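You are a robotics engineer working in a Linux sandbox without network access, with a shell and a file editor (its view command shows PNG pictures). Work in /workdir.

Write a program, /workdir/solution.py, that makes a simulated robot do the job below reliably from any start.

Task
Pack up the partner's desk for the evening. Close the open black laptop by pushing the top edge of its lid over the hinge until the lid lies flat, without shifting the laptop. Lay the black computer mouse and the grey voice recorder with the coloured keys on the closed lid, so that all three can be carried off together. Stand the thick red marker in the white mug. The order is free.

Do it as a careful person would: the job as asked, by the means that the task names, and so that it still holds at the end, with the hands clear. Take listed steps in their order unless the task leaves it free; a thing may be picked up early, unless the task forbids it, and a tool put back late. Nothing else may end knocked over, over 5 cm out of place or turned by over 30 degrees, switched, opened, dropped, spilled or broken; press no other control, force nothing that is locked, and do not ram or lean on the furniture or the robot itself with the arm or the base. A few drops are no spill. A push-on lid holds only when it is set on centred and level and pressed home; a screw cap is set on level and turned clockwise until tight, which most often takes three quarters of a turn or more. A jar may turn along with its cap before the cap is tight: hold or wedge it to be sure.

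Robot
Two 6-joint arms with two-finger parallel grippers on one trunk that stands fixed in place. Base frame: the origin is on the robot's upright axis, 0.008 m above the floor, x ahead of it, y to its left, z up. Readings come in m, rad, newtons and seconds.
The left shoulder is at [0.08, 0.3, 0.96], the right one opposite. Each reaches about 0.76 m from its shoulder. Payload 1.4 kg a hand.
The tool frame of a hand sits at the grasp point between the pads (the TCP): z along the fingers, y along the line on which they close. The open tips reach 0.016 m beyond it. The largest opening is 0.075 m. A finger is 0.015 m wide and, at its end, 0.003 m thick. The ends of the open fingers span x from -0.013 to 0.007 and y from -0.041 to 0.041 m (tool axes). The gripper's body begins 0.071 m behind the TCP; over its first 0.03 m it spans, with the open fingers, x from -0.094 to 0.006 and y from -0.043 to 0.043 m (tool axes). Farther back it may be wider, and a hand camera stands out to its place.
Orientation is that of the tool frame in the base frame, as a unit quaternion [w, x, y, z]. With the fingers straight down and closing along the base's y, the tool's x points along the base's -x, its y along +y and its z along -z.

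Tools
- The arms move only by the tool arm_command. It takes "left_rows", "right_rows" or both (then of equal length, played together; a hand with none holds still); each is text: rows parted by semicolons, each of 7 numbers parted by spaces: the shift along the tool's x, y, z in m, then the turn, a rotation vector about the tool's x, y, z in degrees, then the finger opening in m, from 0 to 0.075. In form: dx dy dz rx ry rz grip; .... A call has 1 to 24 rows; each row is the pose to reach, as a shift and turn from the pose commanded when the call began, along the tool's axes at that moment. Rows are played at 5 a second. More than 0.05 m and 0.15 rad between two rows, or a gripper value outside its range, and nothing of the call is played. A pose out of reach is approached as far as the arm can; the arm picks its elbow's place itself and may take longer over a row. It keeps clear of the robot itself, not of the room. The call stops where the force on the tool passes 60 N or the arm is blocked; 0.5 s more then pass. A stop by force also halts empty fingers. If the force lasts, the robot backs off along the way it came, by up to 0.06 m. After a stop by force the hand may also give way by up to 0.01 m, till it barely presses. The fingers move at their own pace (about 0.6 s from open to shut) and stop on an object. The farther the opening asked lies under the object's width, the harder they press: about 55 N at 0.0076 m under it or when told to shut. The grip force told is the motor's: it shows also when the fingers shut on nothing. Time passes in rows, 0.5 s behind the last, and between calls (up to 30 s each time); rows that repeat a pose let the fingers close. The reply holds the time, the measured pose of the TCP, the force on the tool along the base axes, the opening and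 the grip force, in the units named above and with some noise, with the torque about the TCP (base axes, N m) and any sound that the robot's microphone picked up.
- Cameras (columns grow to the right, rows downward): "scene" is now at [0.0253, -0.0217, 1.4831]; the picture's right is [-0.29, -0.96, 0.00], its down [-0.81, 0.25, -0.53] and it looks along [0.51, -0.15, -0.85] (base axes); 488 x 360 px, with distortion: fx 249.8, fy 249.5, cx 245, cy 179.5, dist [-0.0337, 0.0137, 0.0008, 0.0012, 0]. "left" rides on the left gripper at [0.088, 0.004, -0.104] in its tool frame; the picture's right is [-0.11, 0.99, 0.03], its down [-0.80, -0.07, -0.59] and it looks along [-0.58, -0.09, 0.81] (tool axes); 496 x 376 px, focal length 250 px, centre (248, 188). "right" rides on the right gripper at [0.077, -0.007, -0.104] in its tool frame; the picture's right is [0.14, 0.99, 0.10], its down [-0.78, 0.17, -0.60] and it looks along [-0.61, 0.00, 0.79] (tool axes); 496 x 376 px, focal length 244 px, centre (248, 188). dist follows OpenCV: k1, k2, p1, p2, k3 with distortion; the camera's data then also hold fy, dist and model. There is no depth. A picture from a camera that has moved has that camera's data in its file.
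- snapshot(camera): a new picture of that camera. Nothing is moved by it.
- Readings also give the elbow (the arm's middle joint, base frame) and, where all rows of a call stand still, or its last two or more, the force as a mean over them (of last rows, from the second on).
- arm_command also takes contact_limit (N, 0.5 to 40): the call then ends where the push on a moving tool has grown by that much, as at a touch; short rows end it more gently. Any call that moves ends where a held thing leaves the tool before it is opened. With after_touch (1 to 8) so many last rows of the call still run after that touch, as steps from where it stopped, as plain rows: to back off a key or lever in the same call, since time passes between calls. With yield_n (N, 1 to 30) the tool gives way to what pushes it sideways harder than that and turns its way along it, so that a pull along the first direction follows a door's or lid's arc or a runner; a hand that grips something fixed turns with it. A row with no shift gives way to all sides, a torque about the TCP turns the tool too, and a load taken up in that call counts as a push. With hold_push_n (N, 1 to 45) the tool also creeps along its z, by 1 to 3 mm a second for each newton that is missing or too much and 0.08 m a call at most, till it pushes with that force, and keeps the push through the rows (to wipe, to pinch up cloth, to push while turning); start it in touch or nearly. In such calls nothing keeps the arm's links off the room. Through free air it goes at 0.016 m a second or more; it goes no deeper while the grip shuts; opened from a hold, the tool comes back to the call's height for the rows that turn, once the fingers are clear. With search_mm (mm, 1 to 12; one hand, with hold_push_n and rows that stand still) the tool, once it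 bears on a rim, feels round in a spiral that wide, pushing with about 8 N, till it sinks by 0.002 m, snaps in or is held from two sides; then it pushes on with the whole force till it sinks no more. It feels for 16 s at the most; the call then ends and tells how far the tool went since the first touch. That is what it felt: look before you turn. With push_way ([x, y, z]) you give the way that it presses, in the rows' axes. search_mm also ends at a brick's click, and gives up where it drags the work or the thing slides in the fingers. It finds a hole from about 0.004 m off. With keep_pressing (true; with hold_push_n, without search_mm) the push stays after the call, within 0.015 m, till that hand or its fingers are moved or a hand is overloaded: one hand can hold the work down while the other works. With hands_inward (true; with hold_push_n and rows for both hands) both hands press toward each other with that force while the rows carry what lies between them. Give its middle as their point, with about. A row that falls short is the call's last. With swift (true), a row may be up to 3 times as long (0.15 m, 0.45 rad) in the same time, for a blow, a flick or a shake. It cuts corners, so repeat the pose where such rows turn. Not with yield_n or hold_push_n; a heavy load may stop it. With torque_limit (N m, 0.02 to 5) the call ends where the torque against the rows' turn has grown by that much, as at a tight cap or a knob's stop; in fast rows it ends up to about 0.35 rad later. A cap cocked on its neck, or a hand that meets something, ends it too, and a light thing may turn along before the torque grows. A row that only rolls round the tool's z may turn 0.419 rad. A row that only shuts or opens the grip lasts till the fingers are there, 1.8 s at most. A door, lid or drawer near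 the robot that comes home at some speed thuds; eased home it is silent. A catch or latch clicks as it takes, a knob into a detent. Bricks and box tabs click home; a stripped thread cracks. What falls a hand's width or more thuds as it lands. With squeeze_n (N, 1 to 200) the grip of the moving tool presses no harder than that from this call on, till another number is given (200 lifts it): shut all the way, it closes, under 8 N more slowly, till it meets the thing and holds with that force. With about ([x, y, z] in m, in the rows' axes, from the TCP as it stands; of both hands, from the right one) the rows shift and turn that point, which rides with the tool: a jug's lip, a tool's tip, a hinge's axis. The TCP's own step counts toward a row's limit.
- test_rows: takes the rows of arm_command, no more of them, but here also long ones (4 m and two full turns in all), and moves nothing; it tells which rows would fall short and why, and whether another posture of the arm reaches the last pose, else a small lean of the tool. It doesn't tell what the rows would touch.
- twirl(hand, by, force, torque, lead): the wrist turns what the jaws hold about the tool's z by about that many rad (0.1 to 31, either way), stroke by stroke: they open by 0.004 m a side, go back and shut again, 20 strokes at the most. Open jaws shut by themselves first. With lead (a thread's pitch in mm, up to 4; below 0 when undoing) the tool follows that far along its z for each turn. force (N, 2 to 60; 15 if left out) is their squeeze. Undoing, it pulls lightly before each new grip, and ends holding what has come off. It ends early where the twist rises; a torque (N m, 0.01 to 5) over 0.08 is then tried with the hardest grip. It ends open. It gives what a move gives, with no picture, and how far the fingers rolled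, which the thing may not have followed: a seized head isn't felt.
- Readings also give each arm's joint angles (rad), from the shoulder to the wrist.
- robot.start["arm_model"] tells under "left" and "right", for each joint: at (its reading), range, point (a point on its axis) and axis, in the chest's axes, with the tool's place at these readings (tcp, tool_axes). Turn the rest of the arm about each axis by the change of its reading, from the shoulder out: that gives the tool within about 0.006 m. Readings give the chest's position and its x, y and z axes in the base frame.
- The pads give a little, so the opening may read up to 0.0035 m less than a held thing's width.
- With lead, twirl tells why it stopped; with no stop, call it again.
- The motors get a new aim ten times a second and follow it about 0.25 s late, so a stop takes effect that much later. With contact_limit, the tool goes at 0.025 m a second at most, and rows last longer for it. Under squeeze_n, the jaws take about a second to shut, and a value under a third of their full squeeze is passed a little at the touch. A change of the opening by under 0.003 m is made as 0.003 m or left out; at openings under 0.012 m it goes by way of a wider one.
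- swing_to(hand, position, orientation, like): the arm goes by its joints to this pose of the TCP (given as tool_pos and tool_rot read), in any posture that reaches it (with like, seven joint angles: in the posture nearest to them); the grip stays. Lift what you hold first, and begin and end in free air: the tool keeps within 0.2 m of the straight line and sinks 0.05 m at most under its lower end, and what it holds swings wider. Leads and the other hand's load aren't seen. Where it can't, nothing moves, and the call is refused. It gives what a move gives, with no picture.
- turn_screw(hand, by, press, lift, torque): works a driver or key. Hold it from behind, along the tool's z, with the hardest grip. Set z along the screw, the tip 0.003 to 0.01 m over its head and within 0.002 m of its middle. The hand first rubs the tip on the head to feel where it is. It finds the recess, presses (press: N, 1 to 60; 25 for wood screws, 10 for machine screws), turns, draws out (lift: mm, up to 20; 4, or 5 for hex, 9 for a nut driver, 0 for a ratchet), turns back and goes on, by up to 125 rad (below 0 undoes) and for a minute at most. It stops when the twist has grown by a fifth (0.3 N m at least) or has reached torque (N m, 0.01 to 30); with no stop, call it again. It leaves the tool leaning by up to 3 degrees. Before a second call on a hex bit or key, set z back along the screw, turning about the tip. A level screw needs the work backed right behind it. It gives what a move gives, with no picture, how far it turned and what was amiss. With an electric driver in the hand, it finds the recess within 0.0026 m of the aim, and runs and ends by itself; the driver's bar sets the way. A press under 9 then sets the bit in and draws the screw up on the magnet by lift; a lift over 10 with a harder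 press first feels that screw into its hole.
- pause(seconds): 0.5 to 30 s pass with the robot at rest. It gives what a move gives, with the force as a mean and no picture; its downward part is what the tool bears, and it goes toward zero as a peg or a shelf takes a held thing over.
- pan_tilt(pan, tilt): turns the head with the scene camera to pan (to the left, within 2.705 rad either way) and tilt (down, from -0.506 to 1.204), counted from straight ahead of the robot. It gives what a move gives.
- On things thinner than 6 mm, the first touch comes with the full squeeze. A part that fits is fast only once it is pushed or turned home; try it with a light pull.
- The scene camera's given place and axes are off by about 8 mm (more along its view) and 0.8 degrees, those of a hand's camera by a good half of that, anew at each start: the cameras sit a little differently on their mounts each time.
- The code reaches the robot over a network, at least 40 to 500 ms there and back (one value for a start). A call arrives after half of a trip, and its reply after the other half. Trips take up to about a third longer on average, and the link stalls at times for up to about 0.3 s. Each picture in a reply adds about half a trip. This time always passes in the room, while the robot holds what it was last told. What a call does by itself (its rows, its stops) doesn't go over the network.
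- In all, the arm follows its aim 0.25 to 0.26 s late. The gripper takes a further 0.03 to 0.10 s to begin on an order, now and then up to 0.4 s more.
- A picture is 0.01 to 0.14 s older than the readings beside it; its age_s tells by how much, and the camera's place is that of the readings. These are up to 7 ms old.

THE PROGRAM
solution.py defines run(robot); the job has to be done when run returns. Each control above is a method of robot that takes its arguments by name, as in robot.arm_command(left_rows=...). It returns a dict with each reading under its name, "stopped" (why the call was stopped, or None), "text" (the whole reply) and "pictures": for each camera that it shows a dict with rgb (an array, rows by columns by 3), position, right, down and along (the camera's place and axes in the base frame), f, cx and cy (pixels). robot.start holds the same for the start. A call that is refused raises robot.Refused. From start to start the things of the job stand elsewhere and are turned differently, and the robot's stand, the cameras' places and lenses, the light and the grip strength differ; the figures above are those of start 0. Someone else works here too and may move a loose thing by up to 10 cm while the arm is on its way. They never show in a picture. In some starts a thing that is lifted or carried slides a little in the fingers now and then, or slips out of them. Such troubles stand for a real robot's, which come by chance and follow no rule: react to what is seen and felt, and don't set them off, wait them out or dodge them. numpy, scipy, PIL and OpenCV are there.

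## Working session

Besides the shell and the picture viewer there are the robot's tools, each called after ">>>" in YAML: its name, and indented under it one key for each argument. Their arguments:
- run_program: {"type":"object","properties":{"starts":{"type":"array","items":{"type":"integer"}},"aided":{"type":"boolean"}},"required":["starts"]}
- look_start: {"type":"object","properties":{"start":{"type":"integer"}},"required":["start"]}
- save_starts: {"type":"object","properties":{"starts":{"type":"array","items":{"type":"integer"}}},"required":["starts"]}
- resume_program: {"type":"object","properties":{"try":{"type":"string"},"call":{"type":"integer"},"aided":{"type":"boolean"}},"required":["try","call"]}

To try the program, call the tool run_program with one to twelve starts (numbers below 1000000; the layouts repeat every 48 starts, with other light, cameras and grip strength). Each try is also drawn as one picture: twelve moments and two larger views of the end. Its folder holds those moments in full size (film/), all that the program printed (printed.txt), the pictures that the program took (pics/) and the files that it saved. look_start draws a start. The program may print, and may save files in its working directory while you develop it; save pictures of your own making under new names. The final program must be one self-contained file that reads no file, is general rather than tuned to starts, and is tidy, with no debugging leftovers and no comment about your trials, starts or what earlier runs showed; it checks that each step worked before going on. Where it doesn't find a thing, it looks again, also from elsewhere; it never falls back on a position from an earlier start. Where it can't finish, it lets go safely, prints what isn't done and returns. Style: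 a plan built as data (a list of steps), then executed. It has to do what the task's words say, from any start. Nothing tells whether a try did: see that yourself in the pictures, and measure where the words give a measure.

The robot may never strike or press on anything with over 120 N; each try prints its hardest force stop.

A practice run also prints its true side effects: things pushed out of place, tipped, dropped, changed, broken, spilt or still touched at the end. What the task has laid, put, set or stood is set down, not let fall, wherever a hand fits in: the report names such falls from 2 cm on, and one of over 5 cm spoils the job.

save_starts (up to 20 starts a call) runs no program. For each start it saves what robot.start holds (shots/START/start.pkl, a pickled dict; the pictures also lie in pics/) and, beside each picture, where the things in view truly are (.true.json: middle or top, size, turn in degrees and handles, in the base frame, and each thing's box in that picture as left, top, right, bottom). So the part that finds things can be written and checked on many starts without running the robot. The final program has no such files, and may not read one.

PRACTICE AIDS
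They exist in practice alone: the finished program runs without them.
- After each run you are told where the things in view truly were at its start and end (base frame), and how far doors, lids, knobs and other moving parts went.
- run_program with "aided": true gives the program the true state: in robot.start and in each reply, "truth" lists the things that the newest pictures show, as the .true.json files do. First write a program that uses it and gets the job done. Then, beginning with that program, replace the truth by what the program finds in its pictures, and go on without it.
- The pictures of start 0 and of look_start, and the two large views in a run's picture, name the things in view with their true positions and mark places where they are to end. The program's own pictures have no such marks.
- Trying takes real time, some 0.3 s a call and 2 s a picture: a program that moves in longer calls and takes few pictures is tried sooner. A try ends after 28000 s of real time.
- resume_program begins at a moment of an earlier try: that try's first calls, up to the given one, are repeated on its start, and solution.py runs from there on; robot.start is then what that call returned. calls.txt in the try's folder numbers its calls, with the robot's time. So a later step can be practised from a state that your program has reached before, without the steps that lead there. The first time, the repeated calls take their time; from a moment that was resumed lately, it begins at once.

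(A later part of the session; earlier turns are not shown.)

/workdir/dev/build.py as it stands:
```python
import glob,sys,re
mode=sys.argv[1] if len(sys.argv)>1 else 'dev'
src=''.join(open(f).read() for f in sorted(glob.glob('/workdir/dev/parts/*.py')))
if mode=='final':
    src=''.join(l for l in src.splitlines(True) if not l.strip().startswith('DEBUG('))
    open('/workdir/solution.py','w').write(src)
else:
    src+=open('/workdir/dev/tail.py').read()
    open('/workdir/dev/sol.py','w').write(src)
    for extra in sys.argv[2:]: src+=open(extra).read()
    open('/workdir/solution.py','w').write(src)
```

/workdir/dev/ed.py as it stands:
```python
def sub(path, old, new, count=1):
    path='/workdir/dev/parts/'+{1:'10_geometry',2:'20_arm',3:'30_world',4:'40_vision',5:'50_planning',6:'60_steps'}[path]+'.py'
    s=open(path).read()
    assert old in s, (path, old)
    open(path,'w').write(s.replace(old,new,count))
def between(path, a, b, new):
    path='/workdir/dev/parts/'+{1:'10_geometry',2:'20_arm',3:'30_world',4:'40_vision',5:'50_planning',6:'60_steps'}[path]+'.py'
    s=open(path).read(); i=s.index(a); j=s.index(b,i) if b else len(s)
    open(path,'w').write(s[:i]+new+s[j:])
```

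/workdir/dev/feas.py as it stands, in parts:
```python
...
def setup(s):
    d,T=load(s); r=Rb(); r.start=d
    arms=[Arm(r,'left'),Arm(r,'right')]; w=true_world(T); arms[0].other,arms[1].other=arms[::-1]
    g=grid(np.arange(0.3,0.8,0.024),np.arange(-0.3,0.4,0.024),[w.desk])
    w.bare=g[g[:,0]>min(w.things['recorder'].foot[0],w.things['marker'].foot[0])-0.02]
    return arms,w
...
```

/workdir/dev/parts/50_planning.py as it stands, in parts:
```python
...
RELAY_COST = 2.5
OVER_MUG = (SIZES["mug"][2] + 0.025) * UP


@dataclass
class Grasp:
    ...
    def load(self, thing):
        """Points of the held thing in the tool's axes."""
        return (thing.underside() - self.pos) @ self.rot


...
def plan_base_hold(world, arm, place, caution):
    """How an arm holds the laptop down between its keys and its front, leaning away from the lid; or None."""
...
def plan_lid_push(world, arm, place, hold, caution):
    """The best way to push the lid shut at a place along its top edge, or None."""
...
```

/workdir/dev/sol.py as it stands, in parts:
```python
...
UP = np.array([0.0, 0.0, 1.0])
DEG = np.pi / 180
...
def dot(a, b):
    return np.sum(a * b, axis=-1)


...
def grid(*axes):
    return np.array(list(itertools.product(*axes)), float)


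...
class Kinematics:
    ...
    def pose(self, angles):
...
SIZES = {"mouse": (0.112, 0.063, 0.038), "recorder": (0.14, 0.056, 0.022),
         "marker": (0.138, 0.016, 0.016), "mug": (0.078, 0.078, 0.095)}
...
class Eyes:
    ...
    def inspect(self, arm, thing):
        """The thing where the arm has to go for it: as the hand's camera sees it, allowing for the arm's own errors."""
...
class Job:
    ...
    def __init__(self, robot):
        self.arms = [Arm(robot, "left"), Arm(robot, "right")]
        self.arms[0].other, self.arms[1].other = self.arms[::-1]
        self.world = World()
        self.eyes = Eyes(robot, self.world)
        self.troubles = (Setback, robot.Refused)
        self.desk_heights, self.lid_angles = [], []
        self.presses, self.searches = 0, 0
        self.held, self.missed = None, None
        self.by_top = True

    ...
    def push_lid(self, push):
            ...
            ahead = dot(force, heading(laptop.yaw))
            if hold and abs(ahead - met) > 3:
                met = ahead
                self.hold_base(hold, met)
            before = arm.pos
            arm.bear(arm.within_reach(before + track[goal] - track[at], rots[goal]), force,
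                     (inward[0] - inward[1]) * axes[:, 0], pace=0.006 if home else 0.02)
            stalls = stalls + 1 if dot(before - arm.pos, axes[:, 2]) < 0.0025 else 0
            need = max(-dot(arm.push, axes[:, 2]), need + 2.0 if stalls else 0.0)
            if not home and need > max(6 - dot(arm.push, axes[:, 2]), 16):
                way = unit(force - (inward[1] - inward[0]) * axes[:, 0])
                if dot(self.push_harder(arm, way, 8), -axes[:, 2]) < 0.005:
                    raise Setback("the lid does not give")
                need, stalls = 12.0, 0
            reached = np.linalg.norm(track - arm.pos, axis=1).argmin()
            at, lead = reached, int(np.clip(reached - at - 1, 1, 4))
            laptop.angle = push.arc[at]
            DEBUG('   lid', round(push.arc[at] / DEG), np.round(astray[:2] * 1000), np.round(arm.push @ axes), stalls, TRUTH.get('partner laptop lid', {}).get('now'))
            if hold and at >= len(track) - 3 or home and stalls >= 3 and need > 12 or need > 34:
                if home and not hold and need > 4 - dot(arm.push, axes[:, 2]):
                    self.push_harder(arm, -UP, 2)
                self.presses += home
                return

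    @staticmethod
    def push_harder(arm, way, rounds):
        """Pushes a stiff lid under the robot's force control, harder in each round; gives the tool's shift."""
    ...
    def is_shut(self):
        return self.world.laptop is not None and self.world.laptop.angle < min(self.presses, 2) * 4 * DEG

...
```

```bash
cd /workdir/dev; sed -n 290,547p parts/50_planning.py; cat fl2.py; cat endm.py
```

```text
    points, radii = arm.spheres(arm.within_reach(pos + shifts, rot), 0.02)
    sight = in_sight(points, radii, head, world.things["mug"].foot + SIZES["mug"][2] * UP)
    costs = far + rise + 5 * np.maximum(radius - sight, 0) + (clearance(points, radii, world.solids("marker")) < 0.01)
    return shifts[costs.argmin()]


def route(world, arm, goal, load=np.empty((0, 3)), ignore=()):
    """Postures that take the hand and the points of its load to the goal, rising or drawing in as little as may be."""
    solids = world.solids(*ignore) + arm.other.solids()
    postures = np.array([arm.aim, goal])
    ends, rots = arm.kin.pose(postures)
    reaches = np.linalg.norm((ends - arm.kin.base)[:, :2], axis=1)
    best, best_excess = None, -0.02
    for rise, tuck in sorted(grid([0.0, 0.015, 0.03, 0.05, 0.08, 0.11, 0.15, 0.19, 0.24, 0.3, 0.36], [0.0, 0.1, 0.2]), key=sum):
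        detours = (np.outer(np.maximum(ends[:, 2].min() + rise - ends[:, 2], 0), UP)
                   - np.maximum(reaches - max(reaches.max() - tuck, 0.3), 0)[:, None] * heading(postures[:, 0]))
        up, down = (arm.within_reach(np.linspace(pos, pos + detour, 2 + int(np.linalg.norm(detour) / 0.03)), rot)
                    for pos, rot, detour in zip(ends, rots, detours))
        pos, rot = arm.kin.pose(np.linspace(up[-1], down[-1], 3 + int(np.abs(up[-1] - down[-1]).max() / 0.07)))
        pos[:, 2] = np.linspace(pos[0, 2], pos[-1, 2], len(pos))
        path = np.vstack([up[:-1], arm.within_reach(pos, rot), down[-2::-1]])
        pos, rot = arm.kin.pose(path)
        points, radii = arm.spheres(path, arm.width)
        points = np.concatenate([points, carry(load, pos, rot)], axis=1) - DROOP * UP
        radii = np.r_[radii, np.full(len(load), -0.008)]
        gap = np.minimum(clearance(points, radii, solids), (points[..., 2] - radii).min(axis=1) - world.desk)
        way = np.r_[0.0, np.cumsum(np.linalg.norm(np.diff(pos, axis=0), axis=1))]
        wanted = np.minimum(0.035, np.minimum(gap[0] + 0.15 * way, gap[-1] + 0.15 * (way[-1] - way)) - 0.008)
        excess = (gap - wanted).min()
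        if excess >= 0:
            return path
        if excess > best_excess + 0.002 and gap.min() >= min(0.005, gap[0], gap[-1]) - 0.002:
            best, best_excess = path, excess
    if best is None:
        raise Setback(f"no clear way for the {arm.side} arm")
    return best


def way_out(world, arm):
    """The level shift of the hand after which it can rise most freely."""
    pos, rot = arm.kin.pose(arm.aim)
    far, way = grid([0.0, 0.03, 0.06, 0.1, 0.15], np.radians(np.arange(0, 360, 15))).T
    shifts = far[:, None] * heading(way)
    level = pos + np.linspace(shifts / 4, shifts, 4)
    path = np.concatenate([level, np.linspace(level[-1], level[-1] + 0.18 * UP, 7)])
    gaps = np.minimum(clearance(*arm.spheres(arm.within_reach(path, rot), arm.width), world.solids()), 0.04)
    able = (far == 0) | (arm.kin.solve(level[-1], rot)[1] > 0)
    return shifts[np.where(able, gaps.min(axis=0) + gaps[4:].min(axis=0) - 0.1 * far, -1.0).argmax()]


def aimed(arm, target, pitch, side, roll):
    """Tool axes for the given wrist angles, with the arm turned so that the fingertips meet the target."""
    angles = np.stack(np.broadcast_arrays(0.0, 0.0, 0.0, pitch, side, roll), axis=-1)
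    rot = arm.kin.pose(angles)[1]
    offset = target - arm.kin.base
    aside = (rot @ (TIP - arm.kin.wrist_in_tool))[..., 1] / np.hypot(offset[..., 0], offset[..., 1])
    return frame(np.arctan2(offset[..., 1], offset[..., 0]) - np.arcsin(np.clip(aside, -1, 1))) @ rot


def tips_grip(free, rot, caution):
    """Whether shut fingertips grip a surface: end on or on their side they do, on their smooth bevel they skid."""
    x, y, z = np.moveaxis(np.abs(free[..., None, :] @ rot)[..., 0, :], -1, 0)
    return (z > 0.83 + 0.04 * caution) | ((y > 0.78 + 0.04 * caution) & (x < 0.3))


def cramp(arm, postures, forces):
    """A cost for pushes whose aim, which lies beyond the touch, comes so near the trunk that it is cut short."""
    aims = postures + (arm.kin.levers(postures)[0] @ forces[..., None])[..., 0] / STIFFNESS
    return 4 * shortfall(clearance(*arm.spheres(aims, 0.0), [TRUNK]), -0.1, 0.03)


def lid_contact(laptop, angle, edge, rot, caution):
    """Where the shut fingers bear on the lid at a point of its top edge.

    Fingers that reach over the edge bear on it with their side, the others with their tips just inside it.
    Gives the tool's position, the direction in which it comes free, and the angle between the fingers and the lid.
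    """
    radial, along, back = laptop.lid_axes(angle).T
    edge = edge + back * laptop.LID / 2
    free = unit(np.cross(along, rot[..., 2]))
    onward = np.cross(free, along)
    slant = np.arctan2(dot(free, radial), dot(free, back))
    overlap = np.interp(slant, [0.0, 0.6], [0.034 - 0.007 * caution, 0.048 + 0.003 * caution])[:, None]
    sections = interp1d(FINGER[:, 0], FINGER, axis=0)(np.linspace(FINGER[0, 0], FINGER[4, 0], 12))
    points = carry(finger_points(0.0, sections), -rot @ TIP, rot)
    depths = np.where(dot(points, onward[:, None]) > -overlap, dot(points, free[:, None]), 1.0)
    bearing = depths.min(axis=1)[:, None] * free - overlap * onward
    lowest_tip = dot(points[:, :4], back).min(axis=1)
    over = lowest_tip > dot(bearing, back)
    taper = (depths[:, :4].min(axis=1) - depths.min(axis=1)) / overlap[:, 0]
    slant = over * np.maximum(slant + taper, 0)
    with_side = edge - bearing - 0.012 * np.sin(slant)[:, None] ** 2 * free
    with_tip = edge - overlap * radial - lowest_tip[:, None] * back
    return np.where(over[:, None], with_side, with_tip) - rot @ TIP, np.where(over[:, None], free, back), slant


@dataclass
class BaseHold:
    """An arm's posture with its fingertips on the palm rest, and the lid's angle at which it must leave."""

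    cost: float
    arm: Arm
    posture: np.ndarray
    until: float
    force: float
    lever: float
    grip: float


@dataclass
class LidPush:
    """An arm's postures above the lid's top edge, behind it and along its arc, with the push's lean to the hinge."""

    cost: float
    arm: Arm
    above: np.ndarray
    behind: np.ndarray
    arc: np.ndarray
    path: np.ndarray
    leans: np.ndarray
    hold: BaseHold


def hinge_capacity(laptop, angle, leans, most, held=0.0, lever=0.0, grip=0.0):
    """The stiffest hinge (N at the edge) that pushes of at most so much turn before the laptop slides or tips."""
    weight, friction = 11.0, 0.33
    ahead, down = np.sin(angle - leans), np.cos(angle - leans)
    height, behind = laptop.HINGE[2] + laptop.LENGTH * np.sin(angle), laptop.LENGTH * (1 - np.cos(angle))
    sliding = (np.abs(ahead) - friction * down) / (friction * (weight + held) + grip * held)
    tipping = (ahead * height - down * behind) / (weight * 0.15 + held * lever)
    return np.maximum(np.cos(leans), 0) / (np.maximum(sliding, 0) ** 4 + np.maximum(tipping, 0) ** 4 + most ** -4.0) ** 0.25


def plan_base_hold(world, arm, place, caution):
    """How an arm holds the laptop down between its keys and its front, leaning away from the lid; or None."""
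    laptop = world.laptop
    forward, pitch, side, roll = grid([0.055, 0.075], np.radians(np.arange(15, 91, 3)), np.linspace(-0.8, 0.8, 9),
                                      np.linspace(-1.6, 1.6, 9)).T
    spots = carry(np.outer(forward, [1, 0, 0]) + [0.0, place, laptop.BASE], laptop.foot, frame(laptop.yaw))
    rot = aimed(arm, spots, pitch, side, roll)
    costs = pose_cost(arm, spots - rot @ TIP, rot, 0.0, world.solids("laptop"), world.desk + laptop.BASE, 0.03)
    costs += 0.1 * side ** 2 + 0.03 * roll ** 2 + 15 * forward + 5 * abs(place)
    spots, rot, forward, costs = (part[np.isfinite(costs)] for part in (spots, rot, forward, costs))
    if not len(costs):
        return None
    pos = spots - rot @ TIP
    postures = arm.within_reach(np.array([pos, pos + 0.015 * UP]), rot)
    grip = np.where(tips_grip(UP, rot, caution), 0.55, 0.0)
    ways = -UP - np.outer(grip, heading(laptop.yaw))
    force = 0.92 * arm.most_force(postures[0], ways[:, None])[:, 0]
    costs += cramp(arm, postures[0], 20 * ways)
    points, radii = arm.spheres(postures, 0.0)
    costs += (15 / force) ** 2
    overhead = Solid(laptop.foot + frame(laptop.yaw) @ [0.03, place, 0.35], np.eye(3), 0.15 * UP)
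    costs += shortfall(clearance(points[0], radii, [overhead]), -0.05, 0.16) * 3
    until, free = np.full(len(pos), np.inf), np.ones(len(pos), bool)
    for angle in np.arange(laptop.angle - 12 * DEG, 36 * DEG, -4 * DEG):
        free &= clearance(points, radii, replace(laptop, angle=angle).solids()[1:]).min(axis=0) > 0.022
        until[free] = angle
    capacity = np.minimum(hinge_capacity(laptop, laptop.angle, 50 * DEG, 40.0, force, laptop.DEPTH / 2 - forward, grip),
                          hinge_capacity(laptop, np.minimum(until, 2.0), 24 * DEG, 40.0))
    costs += 2 * until + 3 * (24 / (capacity + 6)) ** 3 - grip
    best = costs.argmin()
    if np.isfinite(costs[best]):
        return BaseHold(costs[best], arm, postures[0, best], until[best], force[best],
                        laptop.DEPTH / 2 - forward[best], grip[best])
    return None


def cheapest_path(states, costs):
    """Of the states at each stage, those that make the cheapest smooth path, and its cost."""
    total, trail = costs[0], []
    for before, after, cost in zip(states, states[1:], costs[1:]):
        steps = total[:, None] + 4 * ((before[:, None] - after) ** 2).sum(axis=-1)
        trail.append(steps.argmin(axis=0))
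        total = steps.min(axis=0) + cost
    picks = [total.argmin()]
    for choices in trail[::-1]:
        picks.insert(0, choices[picks[0]])
    return picks, total.min() / len(costs)


def looseness(angle, hold):
    """From 0 to 1, how much it is left to the pushing hand to keep the laptop in place by bearing on the lid's edge."""
    return ramp(angle, 48 * DEG, 70 * DEG) * (hold is None)


def plan_lid_push(world, arm, place, hold, caution):
    """The best way to push the lid shut at a place along its top edge, or None."""
    laptop, stages = world.laptop, []
    wrists = grid(np.radians(np.arange(99, 2, -3.0)), np.linspace(-0.8, 0.8, 9), np.linspace(-1.6, 1.6, 9))
    fingers = len(finger_points(0.0, FINGER[:4]))
    end = hold.until if hold else 0.0
    arc = np.linspace(laptop.angle, end, 2 + int((laptop.angle - end) / (7 * DEG)))
    for angle in arc:
        radial, along, back = laptop.lid_axes(angle).T
        edge = laptop.hinge + laptop.LENGTH * radial + place * along
        rot = aimed(arm, edge, *wrists.T)
        pos, free, slant = lid_contact(laptop, angle, edge, rot, caution)
        postures, cost = arm.strain(pos, rot)
        if not stages:
            cost = np.maximum(cost, arm.strain(pos + 0.035 * free, rot)[1])
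        cost += 10 * shortfall(np.linalg.norm(np.cross(along, rot[..., 2]), axis=-1), 0.6, 0.9)
        able = np.isfinite(cost)
        if not able.any():
            return None
        postures, rot, free, slant = postures[able], rot[able], free[able], slant[able]
        cost = 0.2 * cost[able] + wrists[able] ** 2 @ [0.0, 0.05, 0.02]
        points, radii = arm.spheres(postures, 0.0)
        gap = np.minimum(clearance(points, radii, world.solids("laptop")),
                         clearance(points[:, fingers:], radii[fingers:], replace(laptop, angle=angle).solids()) + 0.02)
        held = (hold.force, hold.lever, hold.grip) if hold else ()
        if hold:
            others, other_radii = hold.arm.spheres(hold.posture, 0.0)
            apart = np.linalg.norm(points[:, radii > 0.01, None] - others[other_radii > 0.01], axis=-1)
            gap = np.minimum(gap, apart.min(axis=(1, 2)) - 0.14 - 0.008 * caution)
        grip = np.where(slant > 0, 36 - 8 * max(caution, 1.5 * looseness(angle, hold)), 24 * tips_grip(free, rot, caution)) * DEG
        leans = slant[:, None] + np.outer(grip, np.linspace(-1, 1, 7))
        ways = -np.cos(leans)[..., None] * back - np.sin(leans)[..., None] * radial
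        capacity = hinge_capacity(laptop, angle, leans, arm.most_force(postures, ways), *held)
        cost += 3 * shortfall(gap, -0.02, 0.04) + (24 / (capacity.max(axis=1) + 6)) ** 3
        cost += 6 * looseness(angle, hold) * (1 - dot(rot[..., 1], along) ** 2)
        chosen = np.arange(len(leans)), capacity.argmax(axis=1)
        cost += cramp(arm, postures, 20 * ways[chosen]) + 0.15 * (grip < 10 * DEG)
        leans = np.maximum(leans[chosen], 0.0)
        best = np.argsort(cost)[:400]
        stages.append([part[best] for part in (wrists[able], cost, postures, free, leans)])
    states, costs, *parts = zip(*stages)
    picks, cost = cheapest_path(states, costs)
    if not np.isfinite(cost):
        return None
    path, frees, leans = (np.array([stage[pick] for stage, pick in zip(part, picks)]) for part in parts)
    pos, rot = arm.kin.pose(path[0])
    behind = pos + 0.035 * frees[0]
    top = laptop.hinge[2] + laptop.LENGTH * np.sin(laptop.angle)
    above = behind + UP * max(top + 0.04 - (behind + rot @ TIP)[2], 0.01)
    fine = np.linspace(laptop.angle, end, 8 * len(arc) - 7)
    path = interp1d(arc, path, axis=0)(fine)
    leans = np.minimum(interp1d(arc, leans)(fine), interp1d(arc, ndimage.minimum_filter1d(leans, 3) + 10 * DEG)(fine))
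    leans = np.minimum(leans, (58 + 9 * looseness(fine, hold)) * DEG)
    return LidPush(cost, arm, *arm.within_reach(np.array([above, behind]), rot), fine, path, leans, hold)


def plan_shutting(world, arms, caution):
    """The push that shuts the lid; where the other hand gets there, it holds the base in line with the push.

    The greater the caution, the less the push relies on friction.
    """
    pushes = []
    for arm, other in (arms, arms[::-1]):
        for place in (-0.135, -0.08, 0.08, 0.135):
            hold = plan_base_hold(world, other, place, caution)
            pushes.append(hold and plan_lid_push(world, arm, place, hold, caution))
    if not any(pushes):
        pushes = [plan_lid_push(world, arm, place, None, caution) for arm in arms for place in (-0.13, 0.0, 0.13)]
    if not any(pushes):
        raise Setback("the lid's top edge is out of reach")
    return min(filter(None, pushes), key=lambda push: push.cost + (0.1 * push.hold.cost if push.hold else 0.0))
from feas import *
f=lambda a:' '.join('%.0f'%x for x in a)
for s in [int(a) for a in sys.argv[1:]]:
    arms,w=setup(s); L=w.laptop; print(s)
    for c in (0,):
      for arm in arms:
        for place in (-.13,0,.13):
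            p=plan_lid_push(w,arm,place,None,c)
            if not p: continue
            rots=arm.kin.pose(p.path)[1]; k=np.s_[:81:16]
            sl=[lid_contact(L,a,L.hinge,r[None],c)[2][0]/DEG for a,r in zip(p.arc[k],rots[k])]
            print('  ',c,arm.side,place,'%.2f'%p.cost,'slant',f(sl),'| lean',f(p.leans[k]/DEG),'| pitch',f(p.path[k,1:4].sum(1)/DEG),'| side',f(p.path[k,4]/DEG),'| roll',f(p.path[k,5]/DEG))
from common import *
import glob,sys,sol
from sol import *
for f in sorted(glob.glob('/workdir/runs/%s*/log.pkl'%sys.argv[1])):
    log=pickle.load(open(f,'rb')); T={}
    for n,kw,r in log: T.update({t['name']:t for t in r.get('truth',[])})
    w0=true_world({t['name']:t for t in log[0][2]['truth']}|{}) ; w=true_world(T)
    m,r=w.things['mouse'],w.things['recorder']
    print(f.split('/')[-2][9:],'mou %d rec %d gap %d'%(1000*w.laptop.margin(m.outline()).min(),1000*w.laptop.margin(r.solids()[0].corners()).min(),1000*clearance(m.outline(),0,r.solids())),end=' | ')
```

```bash
cd /workdir; ls -d runs/043*; grep -v -e sink -e snap runs/043*163/debug.txt | cut -c1-150 | sed -n 8,110p
```

```text
runs/043_start115
runs/043_start163
runs/043_start67
runs/043_start81
  #    cand mouse 0.53 [ 0.78 -0.02]
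  #    cand mouse 0.14 [0.86 0.1 ]
  # survey L(6,-6,2|0 a104.7/103.9) rec(10,-3,2|8) mug(15,1,2|-3) mar(13,7,2|1) mou(19,-3,2|6)
  # STEP feel the desk's height
  # touch cost left 3.6095 [0.528 0.404] pitch 78
  # tip left left [7.6 3.3 0. ]
  # desk 0.748 [0.748, 0.843]
  # tip scene left [12.2  9.1  0. ]
  # touch cost right 7.4362 [ 0.504 -0.124] pitch 78
  # tip right right [-4.9 -5.9 -0. ]
  # desk 0.7458 [0.748, 0.843]
  # tip scene right [-1.1 -3.1 -0. ]
  #    cand laptop known 0.55013037 104.1658
  #    cand recorder 0.12 [ 0.57 -0.04]
  #    cand mug [0.99 0.64]
  #    red in mug 0.0
  #    cand marker 0.64 [0.54 0.24]
  #    cand mouse 0.53 [ 0.77 -0.02]
  #    cand mouse 0.12 [0.84 0.1 ]
  # survey L(0,-7,-1|1 a104.2/103.9) rec(3,-5,-1|9) mug(7,-2,-1|-3) mar(6,4,-1|1) mou(9,-4,-1|7)
  # STEP shut the laptop
  # plan right 2.0294 None
  # miss -0.0
  #    lid 103 [22. -2.] [-16.  -1.  -3.] 1 103.9
  #    lid 103 [21. -2.] [-15.  -0.  -6.] 2 103.9
  #    lid 103 [20. -2.] [-22.  -0.  -9.] 3 103.8
  #    lid 102 [19. -2.] [-28.  -0. -13.] 4 103.7
  #    lid 104 [15. -1.] [-37.  -0. -16.] 5 103.7
  #    lid 104 [19. -2.] [-32.  -0. -18.] 6 103.7
  #    lid 103 [21. -3.] [-31.  -1. -17.] 0 103.6
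  #    lid 102 [23. -3.] [-33.  -0. -18.] 1 103.6
  #    lid 102 [23. -2.] [-32.  -0. -18.] 2 103.6
  #    lid 102 [23. -2.] [-33.  -0. -18.] 3 103.6
  #    harder 41 [ 2. -0. -4.] [-10.6, -1.5, 23.9] 103.5
  #    harder 44 [  3.  -1. -10.] [-15.0, -1.0, 38.8] 103.5
  #    harder 44 [  3.  -1. -10.] [-14.8, -0.6, 44.9] 103.4
  #    harder 44 [  4.  -1. -10.] [-15.9, -0.1, 45.5] 103.3
  #    harder 44 [  4.  -1. -10.] [-14.6, -0.4, 45.7] 103.2
  #    harder 44 [  5.  -1. -10.] [-16.9, -0.3, 45.9] 103.1
  #    harder 44 [  5.  -1. -11.] [-16.6, -0.5, 45.0] 103.1
  #    harder 44 [  5.  -1. -11.] [-17.7, -0.7, 45.5] 103.0
Setback: the lid does not give
  #    cand laptop known 0.56062675 103.2809
  #    cand recorder 0.12 [ 0.57 -0.04]
  #    cand mug [0.99 0.65]
  #    red in mug 0.0
  #    cand marker 0.63 [0.54 0.24]
  #    cand mouse 0.53 [ 0.77 -0.02]
  #    cand mouse 0.12 [0.84 0.1 ]
  # survey L(0,-7,-1|1 a103.3/103.0) rec(3,-6,-1|9) mug(7,-2,-1|-3) mar(5,4,-1|1) mou(10,-4,-1|7)
  # STEP shut the laptop
  # plan right 2.193 None
  # miss -0.0
  #    lid 102 [24. -0.] [-14.  -1.  -3.] 1 102.9
  #    lid 102 [20.  1.] [-12.   0.  -7.] 2 102.9
  #    lid 102 [20.  1.] [-20.   0. -10.] 3 102.9
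  #    lid 101 [18.  2.] [-27.   1. -14.] 4 102.6
  #    lid 77 [13.  3.] [-21.   2.  -9.] 0 78.1
  #    lid 72 [-10.   4.] [-8.  2. -8.] 0 71.3
  #    lid 73 [-4.  1.] [ -6.  -0. -10.] 1 70.8
  #    lid 72 [-1.  0.] [-10.   1. -11.] 0 70.7
  #    lid 72 [-2.  1.] [-10.   0. -11.] 1 70.4
  #    lid 69 [-2.  1.] [-11.   1. -11.] 0 68.3
  #    lid 66 [-3.  1.] [ -7.   2. -10.] 0 66.6
  #    lid 66 [ 2. -5.] [-6.  1. -9.] 1 66.5
  #    lid 65 [  5. -10.] [ -8.   2. -11.] 0 64.9
  #    lid 65 [ 5. -9.] [ -7.   1. -10.] 1 64.8
  #    lid 64 [  6. -10.] [ -8.   2. -11.] 0 63.8
  #    lid 64 [  7. -10.] [ -7.   2. -10.] 0 63.5
  #    lid 64 [  9. -13.] [-6.  3. -8.] 1 63.5
  #    lid 64 [  9. -14.] [ -8.   2. -10.] 2 63.2
  #    lid 64 [  8. -13.] [-10.   2. -12.] 3 63.0
  #    lid 59 [  7. -13.] [-10.   2. -13.] 0 60.7
  #    lid 59 [ 2. -9.] [ -7.   1. -13.] 0 60.5
  #    lid 59 [-1. -8.] [-10.   1. -13.] 1 60.4
  #    lid 58 [-2. -8.] [-11.   1. -15.] 2 60.3
  #    lid 58 [-3. -8.] [-12.   2. -16.] 3 60.2
  #    lid 55 [-7. -8.] [-14.   2. -18.] 0 58.7
  #    lid 56 [-12.  -7.] [-12.   0. -20.] 1 58.6
  #    lid 55 [-11.  -8.] [-12.   1. -19.] 0 57.9
  #    lid 55 [-13.  -7.] [-11.   1. -21.] 1 57.4
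  #    lid 55 [-10.  -8.] [-14.   1. -22.] 0 56.7
  #    lid 55 [-13.  -7.] [-12.   1. -23.] 0 54.9
  #    lid 55 [-12.  -7.] [-15.   2. -23.] 0 53.1
  #    lid 55 [-16.  -7.] [ -8.   1. -24.] 0 50.8
  #    lid 55 [-9. -7.] [-16.   2. -23.] 0 47.8
  #    lid 53 [-19.  -7.] [ -3.   1. -24.] 0 44.7
  #    lid 53 [-19.  -7.] [ -4.   1. -27.] 0 43.3
  #    lid 36 [-19.  -7.] [ -4.   1. -28.] 0 39.8
  #    lid 28 [-43.  -3.] [  4.   1. -30.] 0 32.6
  #    lid 20 [-48.  -6.] [  4.   0. -30.] 0 24.3
  #    lid 10 [-49.  -7.] [  3.  -0. -28.] 0 14.9
  #    lid 4 [-51.  -7.] [  4.  -2. -26.] 0 10.7
  #    lid 1 [-54.  -7.] [  6.  -4. -26.] 0 7.5
Setback: the fingers slipped off the lid
  #    cand laptop known 0.67780364 6.4686
  #    cand recorder 0.12 [ 0.57 -0.04]
  #    cand mug [0.99 0.66]
  #    red in mug 0.0
  #    cand marker 0.63 [0.55 0.25]
  #    cand mouse 0.52 [ 0.77 -0.02]
  #    cand mouse 0.12 [0.85 0.1 ]
  # survey L(4,-8,-1|0 a6.5/7.4) rec(3,-5,-1|9) mug(7,-2,-1|-3) mar(6,4,-1|1) mou(9,-4,-1|5)
```

```bash
cd /workdir; grep -v -e sink -e snap -e cand runs/043*163/debug.txt | cut -c1-150 | tail -42; for d in runs/041*; do echo $d $(grep "   lid" $d/debug.txt | tail -1 | cut -c5-) '|' $(grep survey $d/debug.txt | tail -1 | grep -o 'a[0-9.]*/[0-9.-]*'); done
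```

```text
  #    lid 58 [-3. -8.] [-12.   2. -16.] 3 60.2
  #    lid 55 [-7. -8.] [-14.   2. -18.] 0 58.7
  #    lid 56 [-12.  -7.] [-12.   0. -20.] 1 58.6
  #    lid 55 [-11.  -8.] [-12.   1. -19.] 0 57.9
  #    lid 55 [-13.  -7.] [-11.   1. -21.] 1 57.4
  #    lid 55 [-10.  -8.] [-14.   1. -22.] 0 56.7
  #    lid 55 [-13.  -7.] [-12.   1. -23.] 0 54.9
  #    lid 55 [-12.  -7.] [-15.   2. -23.] 0 53.1
  #    lid 55 [-16.  -7.] [ -8.   1. -24.] 0 50.8
  #    lid 55 [-9. -7.] [-16.   2. -23.] 0 47.8
  #    lid 53 [-19.  -7.] [ -3.   1. -24.] 0 44.7
  #    lid 53 [-19.  -7.] [ -4.   1. -27.] 0 43.3
  #    lid 36 [-19.  -7.] [ -4.   1. -28.] 0 39.8
  #    lid 28 [-43.  -3.] [  4.   1. -30.] 0 32.6
  #    lid 20 [-48.  -6.] [  4.   0. -30.] 0 24.3
  #    lid 10 [-49.  -7.] [  3.  -0. -28.] 0 14.9
  #    lid 4 [-51.  -7.] [  4.  -2. -26.] 0 10.7
  #    lid 1 [-54.  -7.] [  6.  -4. -26.] 0 7.5
Setback: the fingers slipped off the lid
  #    red in mug 0.0
  # survey L(4,-8,-1|0 a6.5/7.4) rec(3,-5,-1|9) mug(7,-2,-1|-3) mar(6,4,-1|1) mou(9,-4,-1|5)
  # STEP shut the laptop
  # plan right 0.4649 None
  # miss -0.0035
  #    lid 6 [-9.  1.] [ 1. -0. -2.] 1 7.4
  #    lid 6 [-10.   1.] [ 2. -0. -6.] 2 7.3
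  #    lid 6 [-10.   1.] [ 2. -0. -9.] 3 7.3
  #    lid 6 [-11.   1.] [  2.  -0. -13.] 4 7.2
  #    red in mug 0.0
  # survey L(3,-8,-1|0 a6.3/7.2) rec(3,-6,-1|9) mug(7,-2,-1|-3) mar(6,5,-1|1) mou(10,-5,-1|7)
  # STEP shut the laptop
  # plan right 0.6387 None
  # miss -0.0076
  #    lid 6 [-6. -2.] [ 1.  0. -1.] 1 7.1
  #    lid 6 [-6. -3.] [ 0.  0. -3.] 2 7.1
  #    lid 6 [-7. -3.] [-1. -0. -6.] 3 7.1
  #    lid 6 [-7. -3.] [ 0.  0. -8.] 4 7.0
  #    lid 6 [-7. -4.] [  0.  -0. -10.] 5 7.0
  #    lid 5 [-8. -3.] [  1.   0. -13.] 6 6.9
  #    red in mug 0.0
  # survey L(3,-8,-1|0 a6.1/6.9) rec(3,-5,-1|7) mug(7,-2,-1|-3) mar(6,4,-1|1) mou(9,-5,-1|7)
The desk is packed up.
runs/041_start49 lid 0 [ 1. -2.] [ 0. 0. -17.] 3 -0.0 | a0.0/-0.0
runs/041_start50 lid 0 [-10. 9.] [ 1. -1. -14.] 5 -0.0 | a0.0/-0.0
runs/041_start54 lid 0 [ 3. -1.] [ 0. -0. -14.] 4 -0.0 | a0.0/-0.0
runs/041_start55 lid 0 [2. 6.] [ -0. 0. -14.] 4 -0.0 | a0.0/-0.0
runs/041_start57 lid 0 [4. 4.] [ -0. 0. -20.] 3 -0.0 | a0.0/-0.0
runs/041_start60 lid 0 [3. 6.] [ 0. -0. -14.] 4 -0.0 | a0.0/-0.0
runs/041_start63 lid 2 [-16. -4.] [ 3. 1. -20.] 3 3.7 | a0.0/-0.0
runs/041_start67 lid 0 [-16. 2.] [ 1. -0. -20.] 3 -0.0 | a0.0/-0.0
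runs/041_start76 lid 0 [4. 3.] [ -0. 0. -20.] 3 -0.0 | a0.0/-0.0
runs/041_start77 lid 0 [-3. 7.] [ -0. -0. -21.] 3 -0.0 | a0.0/-0.0
```

```bash
cd /workdir/dev; cat > /tmp/e.py <<'EOF'
import sys; sys.path.insert(0,'/workdir/dev')
from ed import *
sub(6,'''        self.presses, self.searches = 0, 0
''','''        self.presses, self.searches = 0, 0
        self.firm_push = 12.0
''')
sub(6,'''            need = max(-dot(arm.push, axes[:, 2]), need + 2.0 if stalls else 0.0)
            if not home and need > max(6 - dot(arm.push, axes[:, 2]), 16):
''','''            given = -dot(arm.push, axes[:, 2])
            need = max(given, need + 2.0 if stalls else 0.0)
            if not stalls:
                self.firm_push = max(self.firm_push, given + 3)
            if not home and need > max(given + 6, 16):
''')
sub(6,'''            if hold and at >= len(track) - 3 or home and stalls >= 3 and need > 12 or need > 34:
                if home and not hold and need > 4 - dot(arm.push, axes[:, 2]):
                    self.push_harder(arm, -UP, 2)
                self.presses += home
                return
''','''            if home and stalls >= 3 and need > min(self.firm_push + 8 * self.presses, 32):
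                self.presses += 1
                if need > given + 4:
                    self.push_harder(arm, -UP, 1 + int((need - given) / 4))
                return
            if hold and at >= len(track) - 3 or need > 38:
                return
''')
sub(6,'min(self.presses, 2) * 4 * DEG','min(self.presses, 3) * 1.5 * DEG')
EOF
python3 /tmp/e.py; python3 build.py dev; cat feas.py | head -30; python3 - <<'EOF'
import json,glob
for s in (19,67,33):
    for f in glob.glob('/workdir/shots/%d/pics/*scene*.true.json'%s):
        T=json.load(open(f)); T=T if isinstance(T,list) else T.get('things',T)
        for t in T:
            if 'laptop' in t['name'] or 'key' in t['name']: print(s,{k:v for k,v in t.items() if k!='box'})
EOF
```

```text
from common import *
import sol,time,sys
from sol import *
class Rb: pass
def setup(s):
    d,T=load(s); r=Rb(); r.start=d
    arms=[Arm(r,'left'),Arm(r,'right')]; w=true_world(T); arms[0].other,arms[1].other=arms[::-1]
    g=grid(np.arange(0.3,0.8,0.024),np.arange(-0.3,0.4,0.024),[w.desk])
    w.bare=g[g[:,0]>min(w.things['recorder'].foot[0],w.things['marker'].foot[0])-0.02]
    return arms,w
def desc(g):
    z=g.rot[:,2]; return '%s t%.0f l%.0f'%(g.arm.side[0],np.degrees(np.arctan2(z[0],-z[2])),np.degrees(np.arcsin(z[1])))
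if __name__=='__main__':
  out=[]
  sol.DEBUG=lambda *a: out.append(' '.join('%.1f'%x if np.ndim(x)==0 else str(x) for x in a[1:2]+a[(2 if a[0].startswith('drag') else 9):] if not isinstance(x,str)))
  for s in [int(a) for a in sys.argv[1:]] or starts():
    arms,w=setup(s); t=time.time(); out.clear()
    for a in arms:
        path=route(World(),a,a.rest); gaps=clearance(*a.spheres(path,OPEN),w.solids()[1:]); out.append('%d/%d'%(gaps[0]*1000,gaps.min()*1000))
    w.laptop.angle=0
    for n in ['recorder','mouse','marker']:
        for i in range(4):
            try: g=(plan_marker_grasp if n=='marker' else plan_transfer)(w,arms,w.things[n]) or plan_drag(w,arms,w.things[n],True)
            except Setback as e: out.append(str(e)); break
            if g.drags: w.things[n]=replace(w.things[n],foot=g.foot); out.append(n[:3]+' DRAG'); continue
            if n=='marker': out.append('mar '+desc(g)); break
            w.things[n]=replace(w.things[n],foot=g.foot,yaw=g.yaw)
            out.append(n[:3]+' '+desc(g)+(' |' if g.foot[2]>w.desk+0.01 else ' RELAY'))
            if g.foot[2]>w.desk+0.01: break
    print(s,'%.0fs'%(time.time()-t),' '.join(out),flush=True)
19 {'name': 'partner laptop lid', 'centre': [0.498, -0.405, 0.887], 'handles': [[0.473, -0.413, 0.995]], 'moves': 'turns', 'axis': [0.3, -0.95, 0.0], 'pivot': [0.527, -0.396, 0.769], 'now': 103.9, 'shut_open': [0.0, 105.0]}
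19 {'name': 'partner laptop', 'centre': [0.642, -0.361, 0.756], 'size': [0.36, 0.245, 0.015], 'yaw': 107.0, 'tilt': 0, 'foot_top_z': [0.748, 0.763]}
19 {'name': 'voice recorder record key', 'centre': [0.567, -0.035, 0.772], 'handles': [[0.567, -0.035, 0.775]], 'moves': 'slides', 'axis': [0.0, 0.0, -1.0], 'now': -0.0, 'shut_open': [0.0, 0.002]}
19 {'name': 'voice recorder stop key', 'centre': [0.588, -0.043, 0.772], 'handles': [[0.588, -0.043, 0.775]], 'moves': 'slides', 'axis': [0.0, 0.0, -1.0], 'now': -0.0, 'shut_open': [0.0, 0.002]}
19 {'name': 'voice recorder play key', 'centre': [0.609, -0.05, 0.772], 'handles': [[0.609, -0.05, 0.775]], 'moves': 'slides', 'axis': [0.0, 0.0, -1.0], 'now': -0.0, 'shut_open': [0.0, 0.002]}
67 {'name': 'partner laptop lid', 'centre': [0.498, -0.405, 0.887], 'handles': [[0.473, -0.413, 0.995]], 'moves': 'turns', 'axis': [0.3, -0.95, 0.0], 'pivot': [0.527, -0.396, 0.769], 'now': 103.9, 'shut_open': [0.0, 105.0]}
67 {'name': 'partner laptop', 'centre': [0.642, -0.361, 0.756], 'size': [0.36, 0.245, 0.015], 'yaw': 107.0, 'tilt': 0, 'foot_top_z': [0.748, 0.763]}
67 {'name': 'voice recorder record key', 'centre': [0.567, -0.035, 0.772], 'handles': [[0.567, -0.035, 0.775]], 'moves': 'slides', 'axis': [0.0, 0.0, -1.0], 'now': -0.0, 'shut_open': [0.0, 0.002]}
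67 {'name': 'voice recorder stop key', 'centre': [0.588, -0.043, 0.772], 'handles': [[0.588, -0.043, 0.775]], 'moves': 'slides', 'axis': [0.0, 0.0, -1.0], 'now': -0.0, 'shut_open': [0.0, 0.002]}
67 {'name': 'voice recorder play key', 'centre': [0.609, -0.05, 0.772], 'handles': [[0.609, -0.05, 0.775]], 'moves': 'slides', 'axis': [0.0, 0.0, -1.0], 'now': -0.0, 'shut_open': [0.0, 0.002]}
33 {'name': 'partner laptop lid', 'centre': [0.479, -0.266, 0.889], 'handles': [[0.451, -0.272, 0.997]], 'moves': 'turns', 'axis': [0.2, -0.98, 0.0], 'pivot': [0.51, -0.259, 0.772], 'now': 105.0, 'shut_open': [0.0, 105.0]}
33 {'name': 'partner laptop', 'centre': [0.628, -0.235, 0.759], 'size': [0.36, 0.245, 0.015], 'yaw': 102.0, 'tilt': 0, 'foot_top_z': [0.752, 0.767]}
33 {'name': 'voice recorder play key', 'centre': [0.501, 0.128, 0.775], 'handles': [[0.501, 0.128, 0.778]], 'moves': 'slides', 'axis': [0.0, 0.0, -1.0], 'now': -0.0, 'shut_open': [0.0, 0.002]}
33 {'name': 'voice recorder stop key', 'centre': [0.523, 0.128, 0.775], 'handles': [[0.523, 0.128, 0.778]], 'moves': 'slides', 'axis': [0.0, 0.0, -1.0], 'now': -0.0, 'shut_open': [0.0, 0.002]}
33 {'name': 'voice recorder record key', 'centre': [0.545, 0.128, 0.775], 'handles': [[0.545, 0.128, 0.778]], 'moves': 'slides', 'axis': [0.0, 0.0, -1.0], 'now': -0.0, 'shut_open': [0.0, 0.002]}
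33 {'name': 'partner laptop print key', 'centre': [0.555, -0.097, 0.766], 'handles': [[0.555, -0.097, 0.769]], 'moves': 'slides', 'axis': [0.0, 0.0, -1.0], 'now': -0.0, 'shut_open': [0.0, 0.002]}
```

```bash
cd /workdir/dev; cat > /tmp/h.py <<'EOF'
import sys; sys.path.insert(0,'/workdir/dev')
from feas import *
import inspect
src=inspect.getsource(sol.plan_base_hold)
for s in (19,33):
  arms,w=setup(s)
  for fw in (0.0,0.015,0.03,0.045,0.055):
    exec(src.replace('[0.055, 0.075]','[%f]'%fw),sol.__dict__)
    for arm,other in (arms,arms[::-1]):
      for place in (0.135,0.16):
        h=sol.plan_base_hold(w,other,place,0)
        if not h: continue
        rot=other.kin.pose(h.posture)[1]
        p=[sol.plan_lid_push(w,arm,pl,h,0) for pl in (0.135,0.08,0.0)]
        print(s,fw,other.side,place,'cost %.1f force %.0f until %.0f grip %.2f pitch %.0f'%(h.cost,h.force,h.until/DEG,h.grip,np.arcsin(-rot[2,2])/DEG),[q and round(q.cost,2) for q in p])
EOF
python3 /tmp/h.py 2>&1 | head -40
```

```text
19 0.0 right 0.135 cost 22.7 force 33 until 68 grip 0.00 pitch 43 [None, None, None]
19 0.0 right 0.16 cost 13.6 force 32 until 60 grip 0.00 pitch 42 [None, None, None]
19 0.0 left 0.16 cost 12.5 force 12 until 44 grip 0.55 pitch 29 [np.float64(0.66), np.float64(0.68), np.float64(0.66)]
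19 0.015 right 0.135 cost 18.8 force 31 until 64 grip 0.00 pitch 41 [None, None, None]
19 0.015 right 0.16 cost 10.4 force 31 until 56 grip 0.00 pitch 41 [None, None, None]
19 0.015 left 0.16 cost 22.1 force 13 until 56 grip 0.00 pitch 30 [np.float64(1.38), np.float64(1.41), np.float64(1.41)]
19 0.03 right 0.135 cost 15.2 force 29 until 60 grip 0.00 pitch 41 [None, None, None]
19 0.03 right 0.16 cost 10.5 force 29 until 56 grip 0.00 pitch 40 [None, None, None]
19 0.045 right 0.135 cost 12.5 force 28 until 56 grip 0.00 pitch 40 [None, None, None]
19 0.045 right 0.16 cost 11.0 force 27 until 52 grip 0.00 pitch 37 [None, None, None]
19 0.055 right 0.135 cost 11.8 force 26 until 56 grip 0.00 pitch 36 [None, None, None]
19 0.055 right 0.16 cost 11.3 force 26 until 56 grip 0.00 pitch 46 [None, None, None]
33 0.0 right 0.16 cost 47.6 force 26 until 93 grip 0.00 pitch 49 [None, None, None]
33 0.0 left 0.135 cost 9.9 force 16 until 53 grip 0.55 pitch 36 [np.float64(0.59), np.float64(0.6), np.float64(0.59)]
33 0.0 left 0.16 cost 7.5 force 16 until 41 grip 0.55 pitch 36 [np.float64(0.53), np.float64(0.53), np.float64(0.52)]
33 0.015 left 0.135 cost 10.3 force 15 until 53 grip 0.55 pitch 31 [np.float64(0.61), np.float64(0.62), np.float64(0.61)]
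33 0.015 left 0.16 cost 8.1 force 15 until 37 grip 0.55 pitch 34 [np.float64(0.53), np.float64(0.52), np.float64(0.53)]
33 0.03 left 0.135 cost 17.4 force 17 until 57 grip 0.00 pitch 33 [np.float64(1.34), np.float64(1.34), np.float64(1.33)]
33 0.03 left 0.16 cost 8.3 force 14 until 45 grip 0.55 pitch 38 [np.float64(0.61), np.float64(0.6), np.float64(0.61)]
33 0.045 left 0.135 cost 18.8 force 17 until 53 grip 0.00 pitch 33 [np.float64(1.28), np.float64(1.28), np.float64(1.25)]
33 0.045 left 0.16 cost 9.3 force 14 until 41 grip 0.55 pitch 35 [np.float64(0.61), np.float64(0.6), np.float64(0.6)]
33 0.055 left 0.135 cost 24.0 force 15 until 65 grip 0.00 pitch 34 [np.float64(1.59), np.float64(1.58), np.float64(1.57)]
33 0.055 left 0.16 cost 11.2 force 13 until 37 grip 0.55 pitch 33 [np.float64(0.6), np.float64(0.59), np.float64(0.6)]
```

```bash
cd /workdir/dev; cat > /tmp/h2.py <<'EOF'
import sys; sys.path.insert(0,'/workdir/dev')
from feas import *
for s in (19,):
  arms,w=setup(s)
  h=sol.plan_base_hold(w,arms[1],0.135,0)
  for until in (60,68,76,84,92):
    p=[sol.plan_lid_push(w,arms[0],pl,replace(h,until=until*DEG),0) for pl in (0.155,0.135,0.08)]
    print(s,until,[q and round(q.cost,2) for q in p])
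EOF
python3 /tmp/h2.py 2>&1 | head -40; grep -v -e sink -e snap -e cand ../runs/043*115/debug.txt | cut -c1-150 | grep -A32 "STEP shut" | head -60
```

```text
19 60 [None, None, None]
19 68 [None, None, None]
19 76 [None, None, None]
19 84 [None, None, None]
19 92 [None, None, None]
  # STEP shut the laptop
  # plan right 2.0551 None
  # miss -0.0
  #    lid 104 [21. -2.] [-16.  -1.  -2.] 1 103.9
  #    lid 103 [20. -1.] [-15.  -0.  -5.] 2 103.9
  #    lid 91 [19. -0.] [-15.  -1.  -4.] 0 103.8
  #    lid 90 [-2.  6.] [-11.   1.  -8.] 0 103.7
  #    lid 80 [ 4. -1.] [-18.  -0.  -8.] 0 103.7
  #    lid 79 [-1.  9.] [-12.   1. -11.] 0 103.6
  #    lid 71 [ 5. -0.] [-17.  -1. -10.] 0 103.5
  #    lid 71 [ 7. 13.] [-11.  -1. -12.] 1 103.5
  #    lid 71 [ 9. 10.] [-17.  -0. -14.] 2 103.5
  #    lid 71 [ 8. 10.] [-19.  -0. -16.] 3 103.4
  #    lid 70 [ 5. 10.] [-21.  -0. -18.] 4 103.4
  #    lid 70 [ 3. 10.] [-23.  -0. -20.] 5 103.4
  #    lid 65 [ 2. 10.] [-23.  -0. -20.] 0 103.1
  #    lid 52 [ 3. 15.] [-16.  -2. -15.] 0 102.5
  #    lid 50 [ 3. 34.] [ -5.  -3. -10.] 0 102.3
  #    lid 45 [ 0. 34.] [-5. -3. -8.] 0 102.2
  #    lid 41 [-6. 32.] [ -6.  -5. -14.] 0 102.2
  #    lid 37 [-3. 39.] [ -7.  -5. -16.] 0 101.9
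  #    lid 30 [ 0. 46.] [ -6.  -4. -16.] 0 101.3
  #    lid 27 [ 1. 48.] [ -4.  -4. -17.] 0 101.2
  #    lid 0 [20. 41.] [-2.  1.  2.] 0 100.3
  #    lid 1 [-45.  26.] [0. 0. 0.] 1 100.3
  #    lid 0 [-21.  11.] [-0. -0. -1.] 0 100.3
  # call 89 ['the right forearm leant on something, up to 4 N']
  #    lid 0 [-16.   9.] [ 1. -0. -2.] 0 100.3
  #    lid 0 [-14.   9.] [-0. -0. -2.] 0 100.3
  #    lid 0 [-20.  10.] [ 2. -0. -3.] 0 100.3
  #    lid 0 [-19.  10.] [ 3. -1. -5.] 1 100.3
  #    lid 0 [-19.  10.] [ 3. -1. -7.] 2 100.3
  #    lid 0 [-19.  10.] [  3.  -1. -10.] 3 100.3
--
  # STEP shut the laptop
Setback: the lid's top edge is out of reach
  #    red in mug 0.0
  # survey L(7,-6,-1|-1 a102.8/100.3) rec(1,-5,-1|1) mug(4,-2,-1|-3) mar(5,4,-1|1) mou(7,-3,-1|8)
  # STEP shut the laptop
Setback: the lid's top edge is out of reach
  #    red in mug 0.0
  # survey L(7,-6,-1|-0 a102.8/100.3) rec(1,-5,-1|8) mug(4,-2,-1|-3) mar(6,5,-1|1) mou(8,-3,-1|4)
  # STEP shut the laptop
Setback: the lid's top edge is out of reach
  #    red in mug 0.0
  # survey L(6,-6,-1|-0 a102.8/100.3) rec(1,-3,-1|1) mug(4,-2,-1|-3) mar(5,4,-1|1) mou(8,-3,-1|6)
  # STEP shut the laptop
Setback: the lid's top edge is out of reach
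  #    red in mug 0.0
  # survey L(6,-6,-1|-0 a102.7/100.3) rec(1,-3,-1|-3) mug(4,-2,-1|-3) mar(5,5,-1|0) mou(7,-3,-1|7)
  # STEP shut the laptop
Setback: the lid's top edge is out of reach
  #    red in mug 0.0
  # survey L(7,-6,-1|-1 a102.9/100.3) rec(1,-5,-1|-3) mug(4,-2,-1|-3) mar(5,4,-1|1) mou(7,-3,-1|6)
  # STEP shut the laptop
Setback: the lid's top edge is out of reach
  #    red in mug 0.0
  # survey L(7,-6,-1|-1 a102.8/100.3) rec(2,0,-1|-4) mug(4,-2,-1|-3) mar(5,4,-1|1) mou(8,-4,-1|4)
  # STEP shut the laptop
Setback: the lid's top edge is out of reach
```

```bash
cd /workdir; for d in runs/03[5-9]* runs/04[01]*; do echo -n "${d#runs/} $(grep -m1 '# plan' $d/debug.txt | cut -c10-) ; "; done | sed 's/start//g; s/  */ /g' | fold -w 220
```

```text
035_33 ; 036_33 ; 037_10 right 0.4483 [33.12 37.35 0.55] ; 037_11 right 0.3563 [33.12 42.98 0.55] ; 037_13 right 0.3316 [33.12 39.5 0.55] ; 037_14 right 0.3503 [33.12 42.73 0.55] ; 037_17 right 0.3433 [33.12 40.16 0.55] 
; 037_18 right 0.5038 [28.03 37.85 0.55] ; 037_20 right 0.4257 [21.63 45.46 0.55] ; 037_21 right 0.719 [33.12 37.26 0.55] ; 037_22 right 0.423 [33.12 42.95 0.55] ; 037_9 right 0.3984 [33.12 43.4 0.55] ; 038_17 right 0.34
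28 [33.12 40.06 0.55] ; 038_21 right 0.7182 [33.12 37.25 0.55] ; 038_22 right 0.427 [33.12 42.86 0.55] ; 038_23 right 0.3465 [33.12 42.57 0.55] ; 038_24 right 0.3527 [33.12 43.11 0.55] ; 038_25 right 0.3498 [33.12 42.81 
0.55] ; 038_27 right 0.366 [33.12 40.96 0.55] ; 038_30 right 0.3999 [33.12 39.07 0.55] ; 038_31 right 0.4392 [32.51 38.13 0.55] ; 038_32 right 0.8283 [33.12 40.97 0.55] ; 040_48 right 0.3466 [33.12 42.13 0.55] ; 040_51 r
ight 0.9889 [33.12 40.45 0.55] ; 040_52 right 1.2918 [19.35 37.31 0.55] ; 040_53 right 0.8042 [21.54 39.99 0.55] ; 040_56 right 1.811 [18.96 36.36 0.55] ; 040_63 right 1.184 [16.49 54.14 0. ] ; 040_64 right 1.1861 [20.12
 38.63 0.55] ; 040_74 right 0.9732 [21.97 37.73 0.55] ; 040_80 right 0.9115 [33.12 42.4 0.55] ; 040_81 right 1.1902 [16.53 48.96 0. ] ; 041_49 right 0.3414 [33.12 41.08 0.55] ; 041_50 right 1.7034 [14.35 65.24 0. ] ; 041
_54 right 0.4548 [33.12 42.99 0.55] ; 041_55 right 0.37 [33.12 41.42 0.55] ; 041_57 right 0.3668 [33.12 38.99 0.55] ; 041_60 right 0.4075 [33.12 40.45 0.55] ; 041_63 right 1.171 [16.43 53.84 0. ] ; 041_67 right 1.3486 No
ne ; 041_76 right 0.3588 [33.12 39.39 0.55] ; 041_77 right 0.4058 [33.12 39.39 0.55] ; 
```

```bash
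cd /workdir/dev; cat > /tmp/e.py <<'EOF'
import sys; sys.path.insert(0,'/workdir/dev')
from ed import *
sub(5,'def plan_base_hold(world, arm, place, caution):','def plan_base_hold(world, arm, forwards, place, caution):')
sub(5,'''grid([0.055, 0.075], np.radians(np.arange(15, 91, 3)), np.linspace(-0.8, 0.8, 9),''','''grid(forwards, np.radians(np.arange(15, 91, 3)), np.linspace(-0.8, 0.8, 9),''')
sub(5,'''    for arm, other in (arms, arms[::-1]):
        for place in (-0.135, -0.08, 0.08, 0.135):
            hold = plan_base_hold(world, other, place, caution)
            pushes.append(hold and plan_lid_push(world, arm, place, hold, caution))
    if not any(pushes):
        pushes = [''','''    for forwards, places in HOLD_SPOTS:
        for (arm, other), place in itertools.product((arms, arms[::-1]), places):
            hold = plan_base_hold(world, other, forwards, place, caution)
            pushes.append(hold and plan_lid_push(world, arm, np.clip(place, -0.135, 0.135), hold, caution))
        if any(pushes):
            break
    else:
        pushes = [''')
sub(5,'''OVER_MUG = (SIZES["mug"][2] + 0.025) * UP
''','''OVER_MUG = (SIZES["mug"][2] + 0.025) * UP
# Where the laptop's base may be held, forward and sideways from its middle: on the palm rest, or else by its sides.
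HOLD_SPOTS = [((0.055, 0.075), (-0.135, -0.08, 0.08, 0.135)), ((0.0, 0.015, 0.03, 0.045), (-0.16, 0.16))]
''')
EOF
python3 /tmp/e.py; cat only_lid.py; python3 build.py dev only_lid.py
```

```text
PLAN = PLAN[:2]
```

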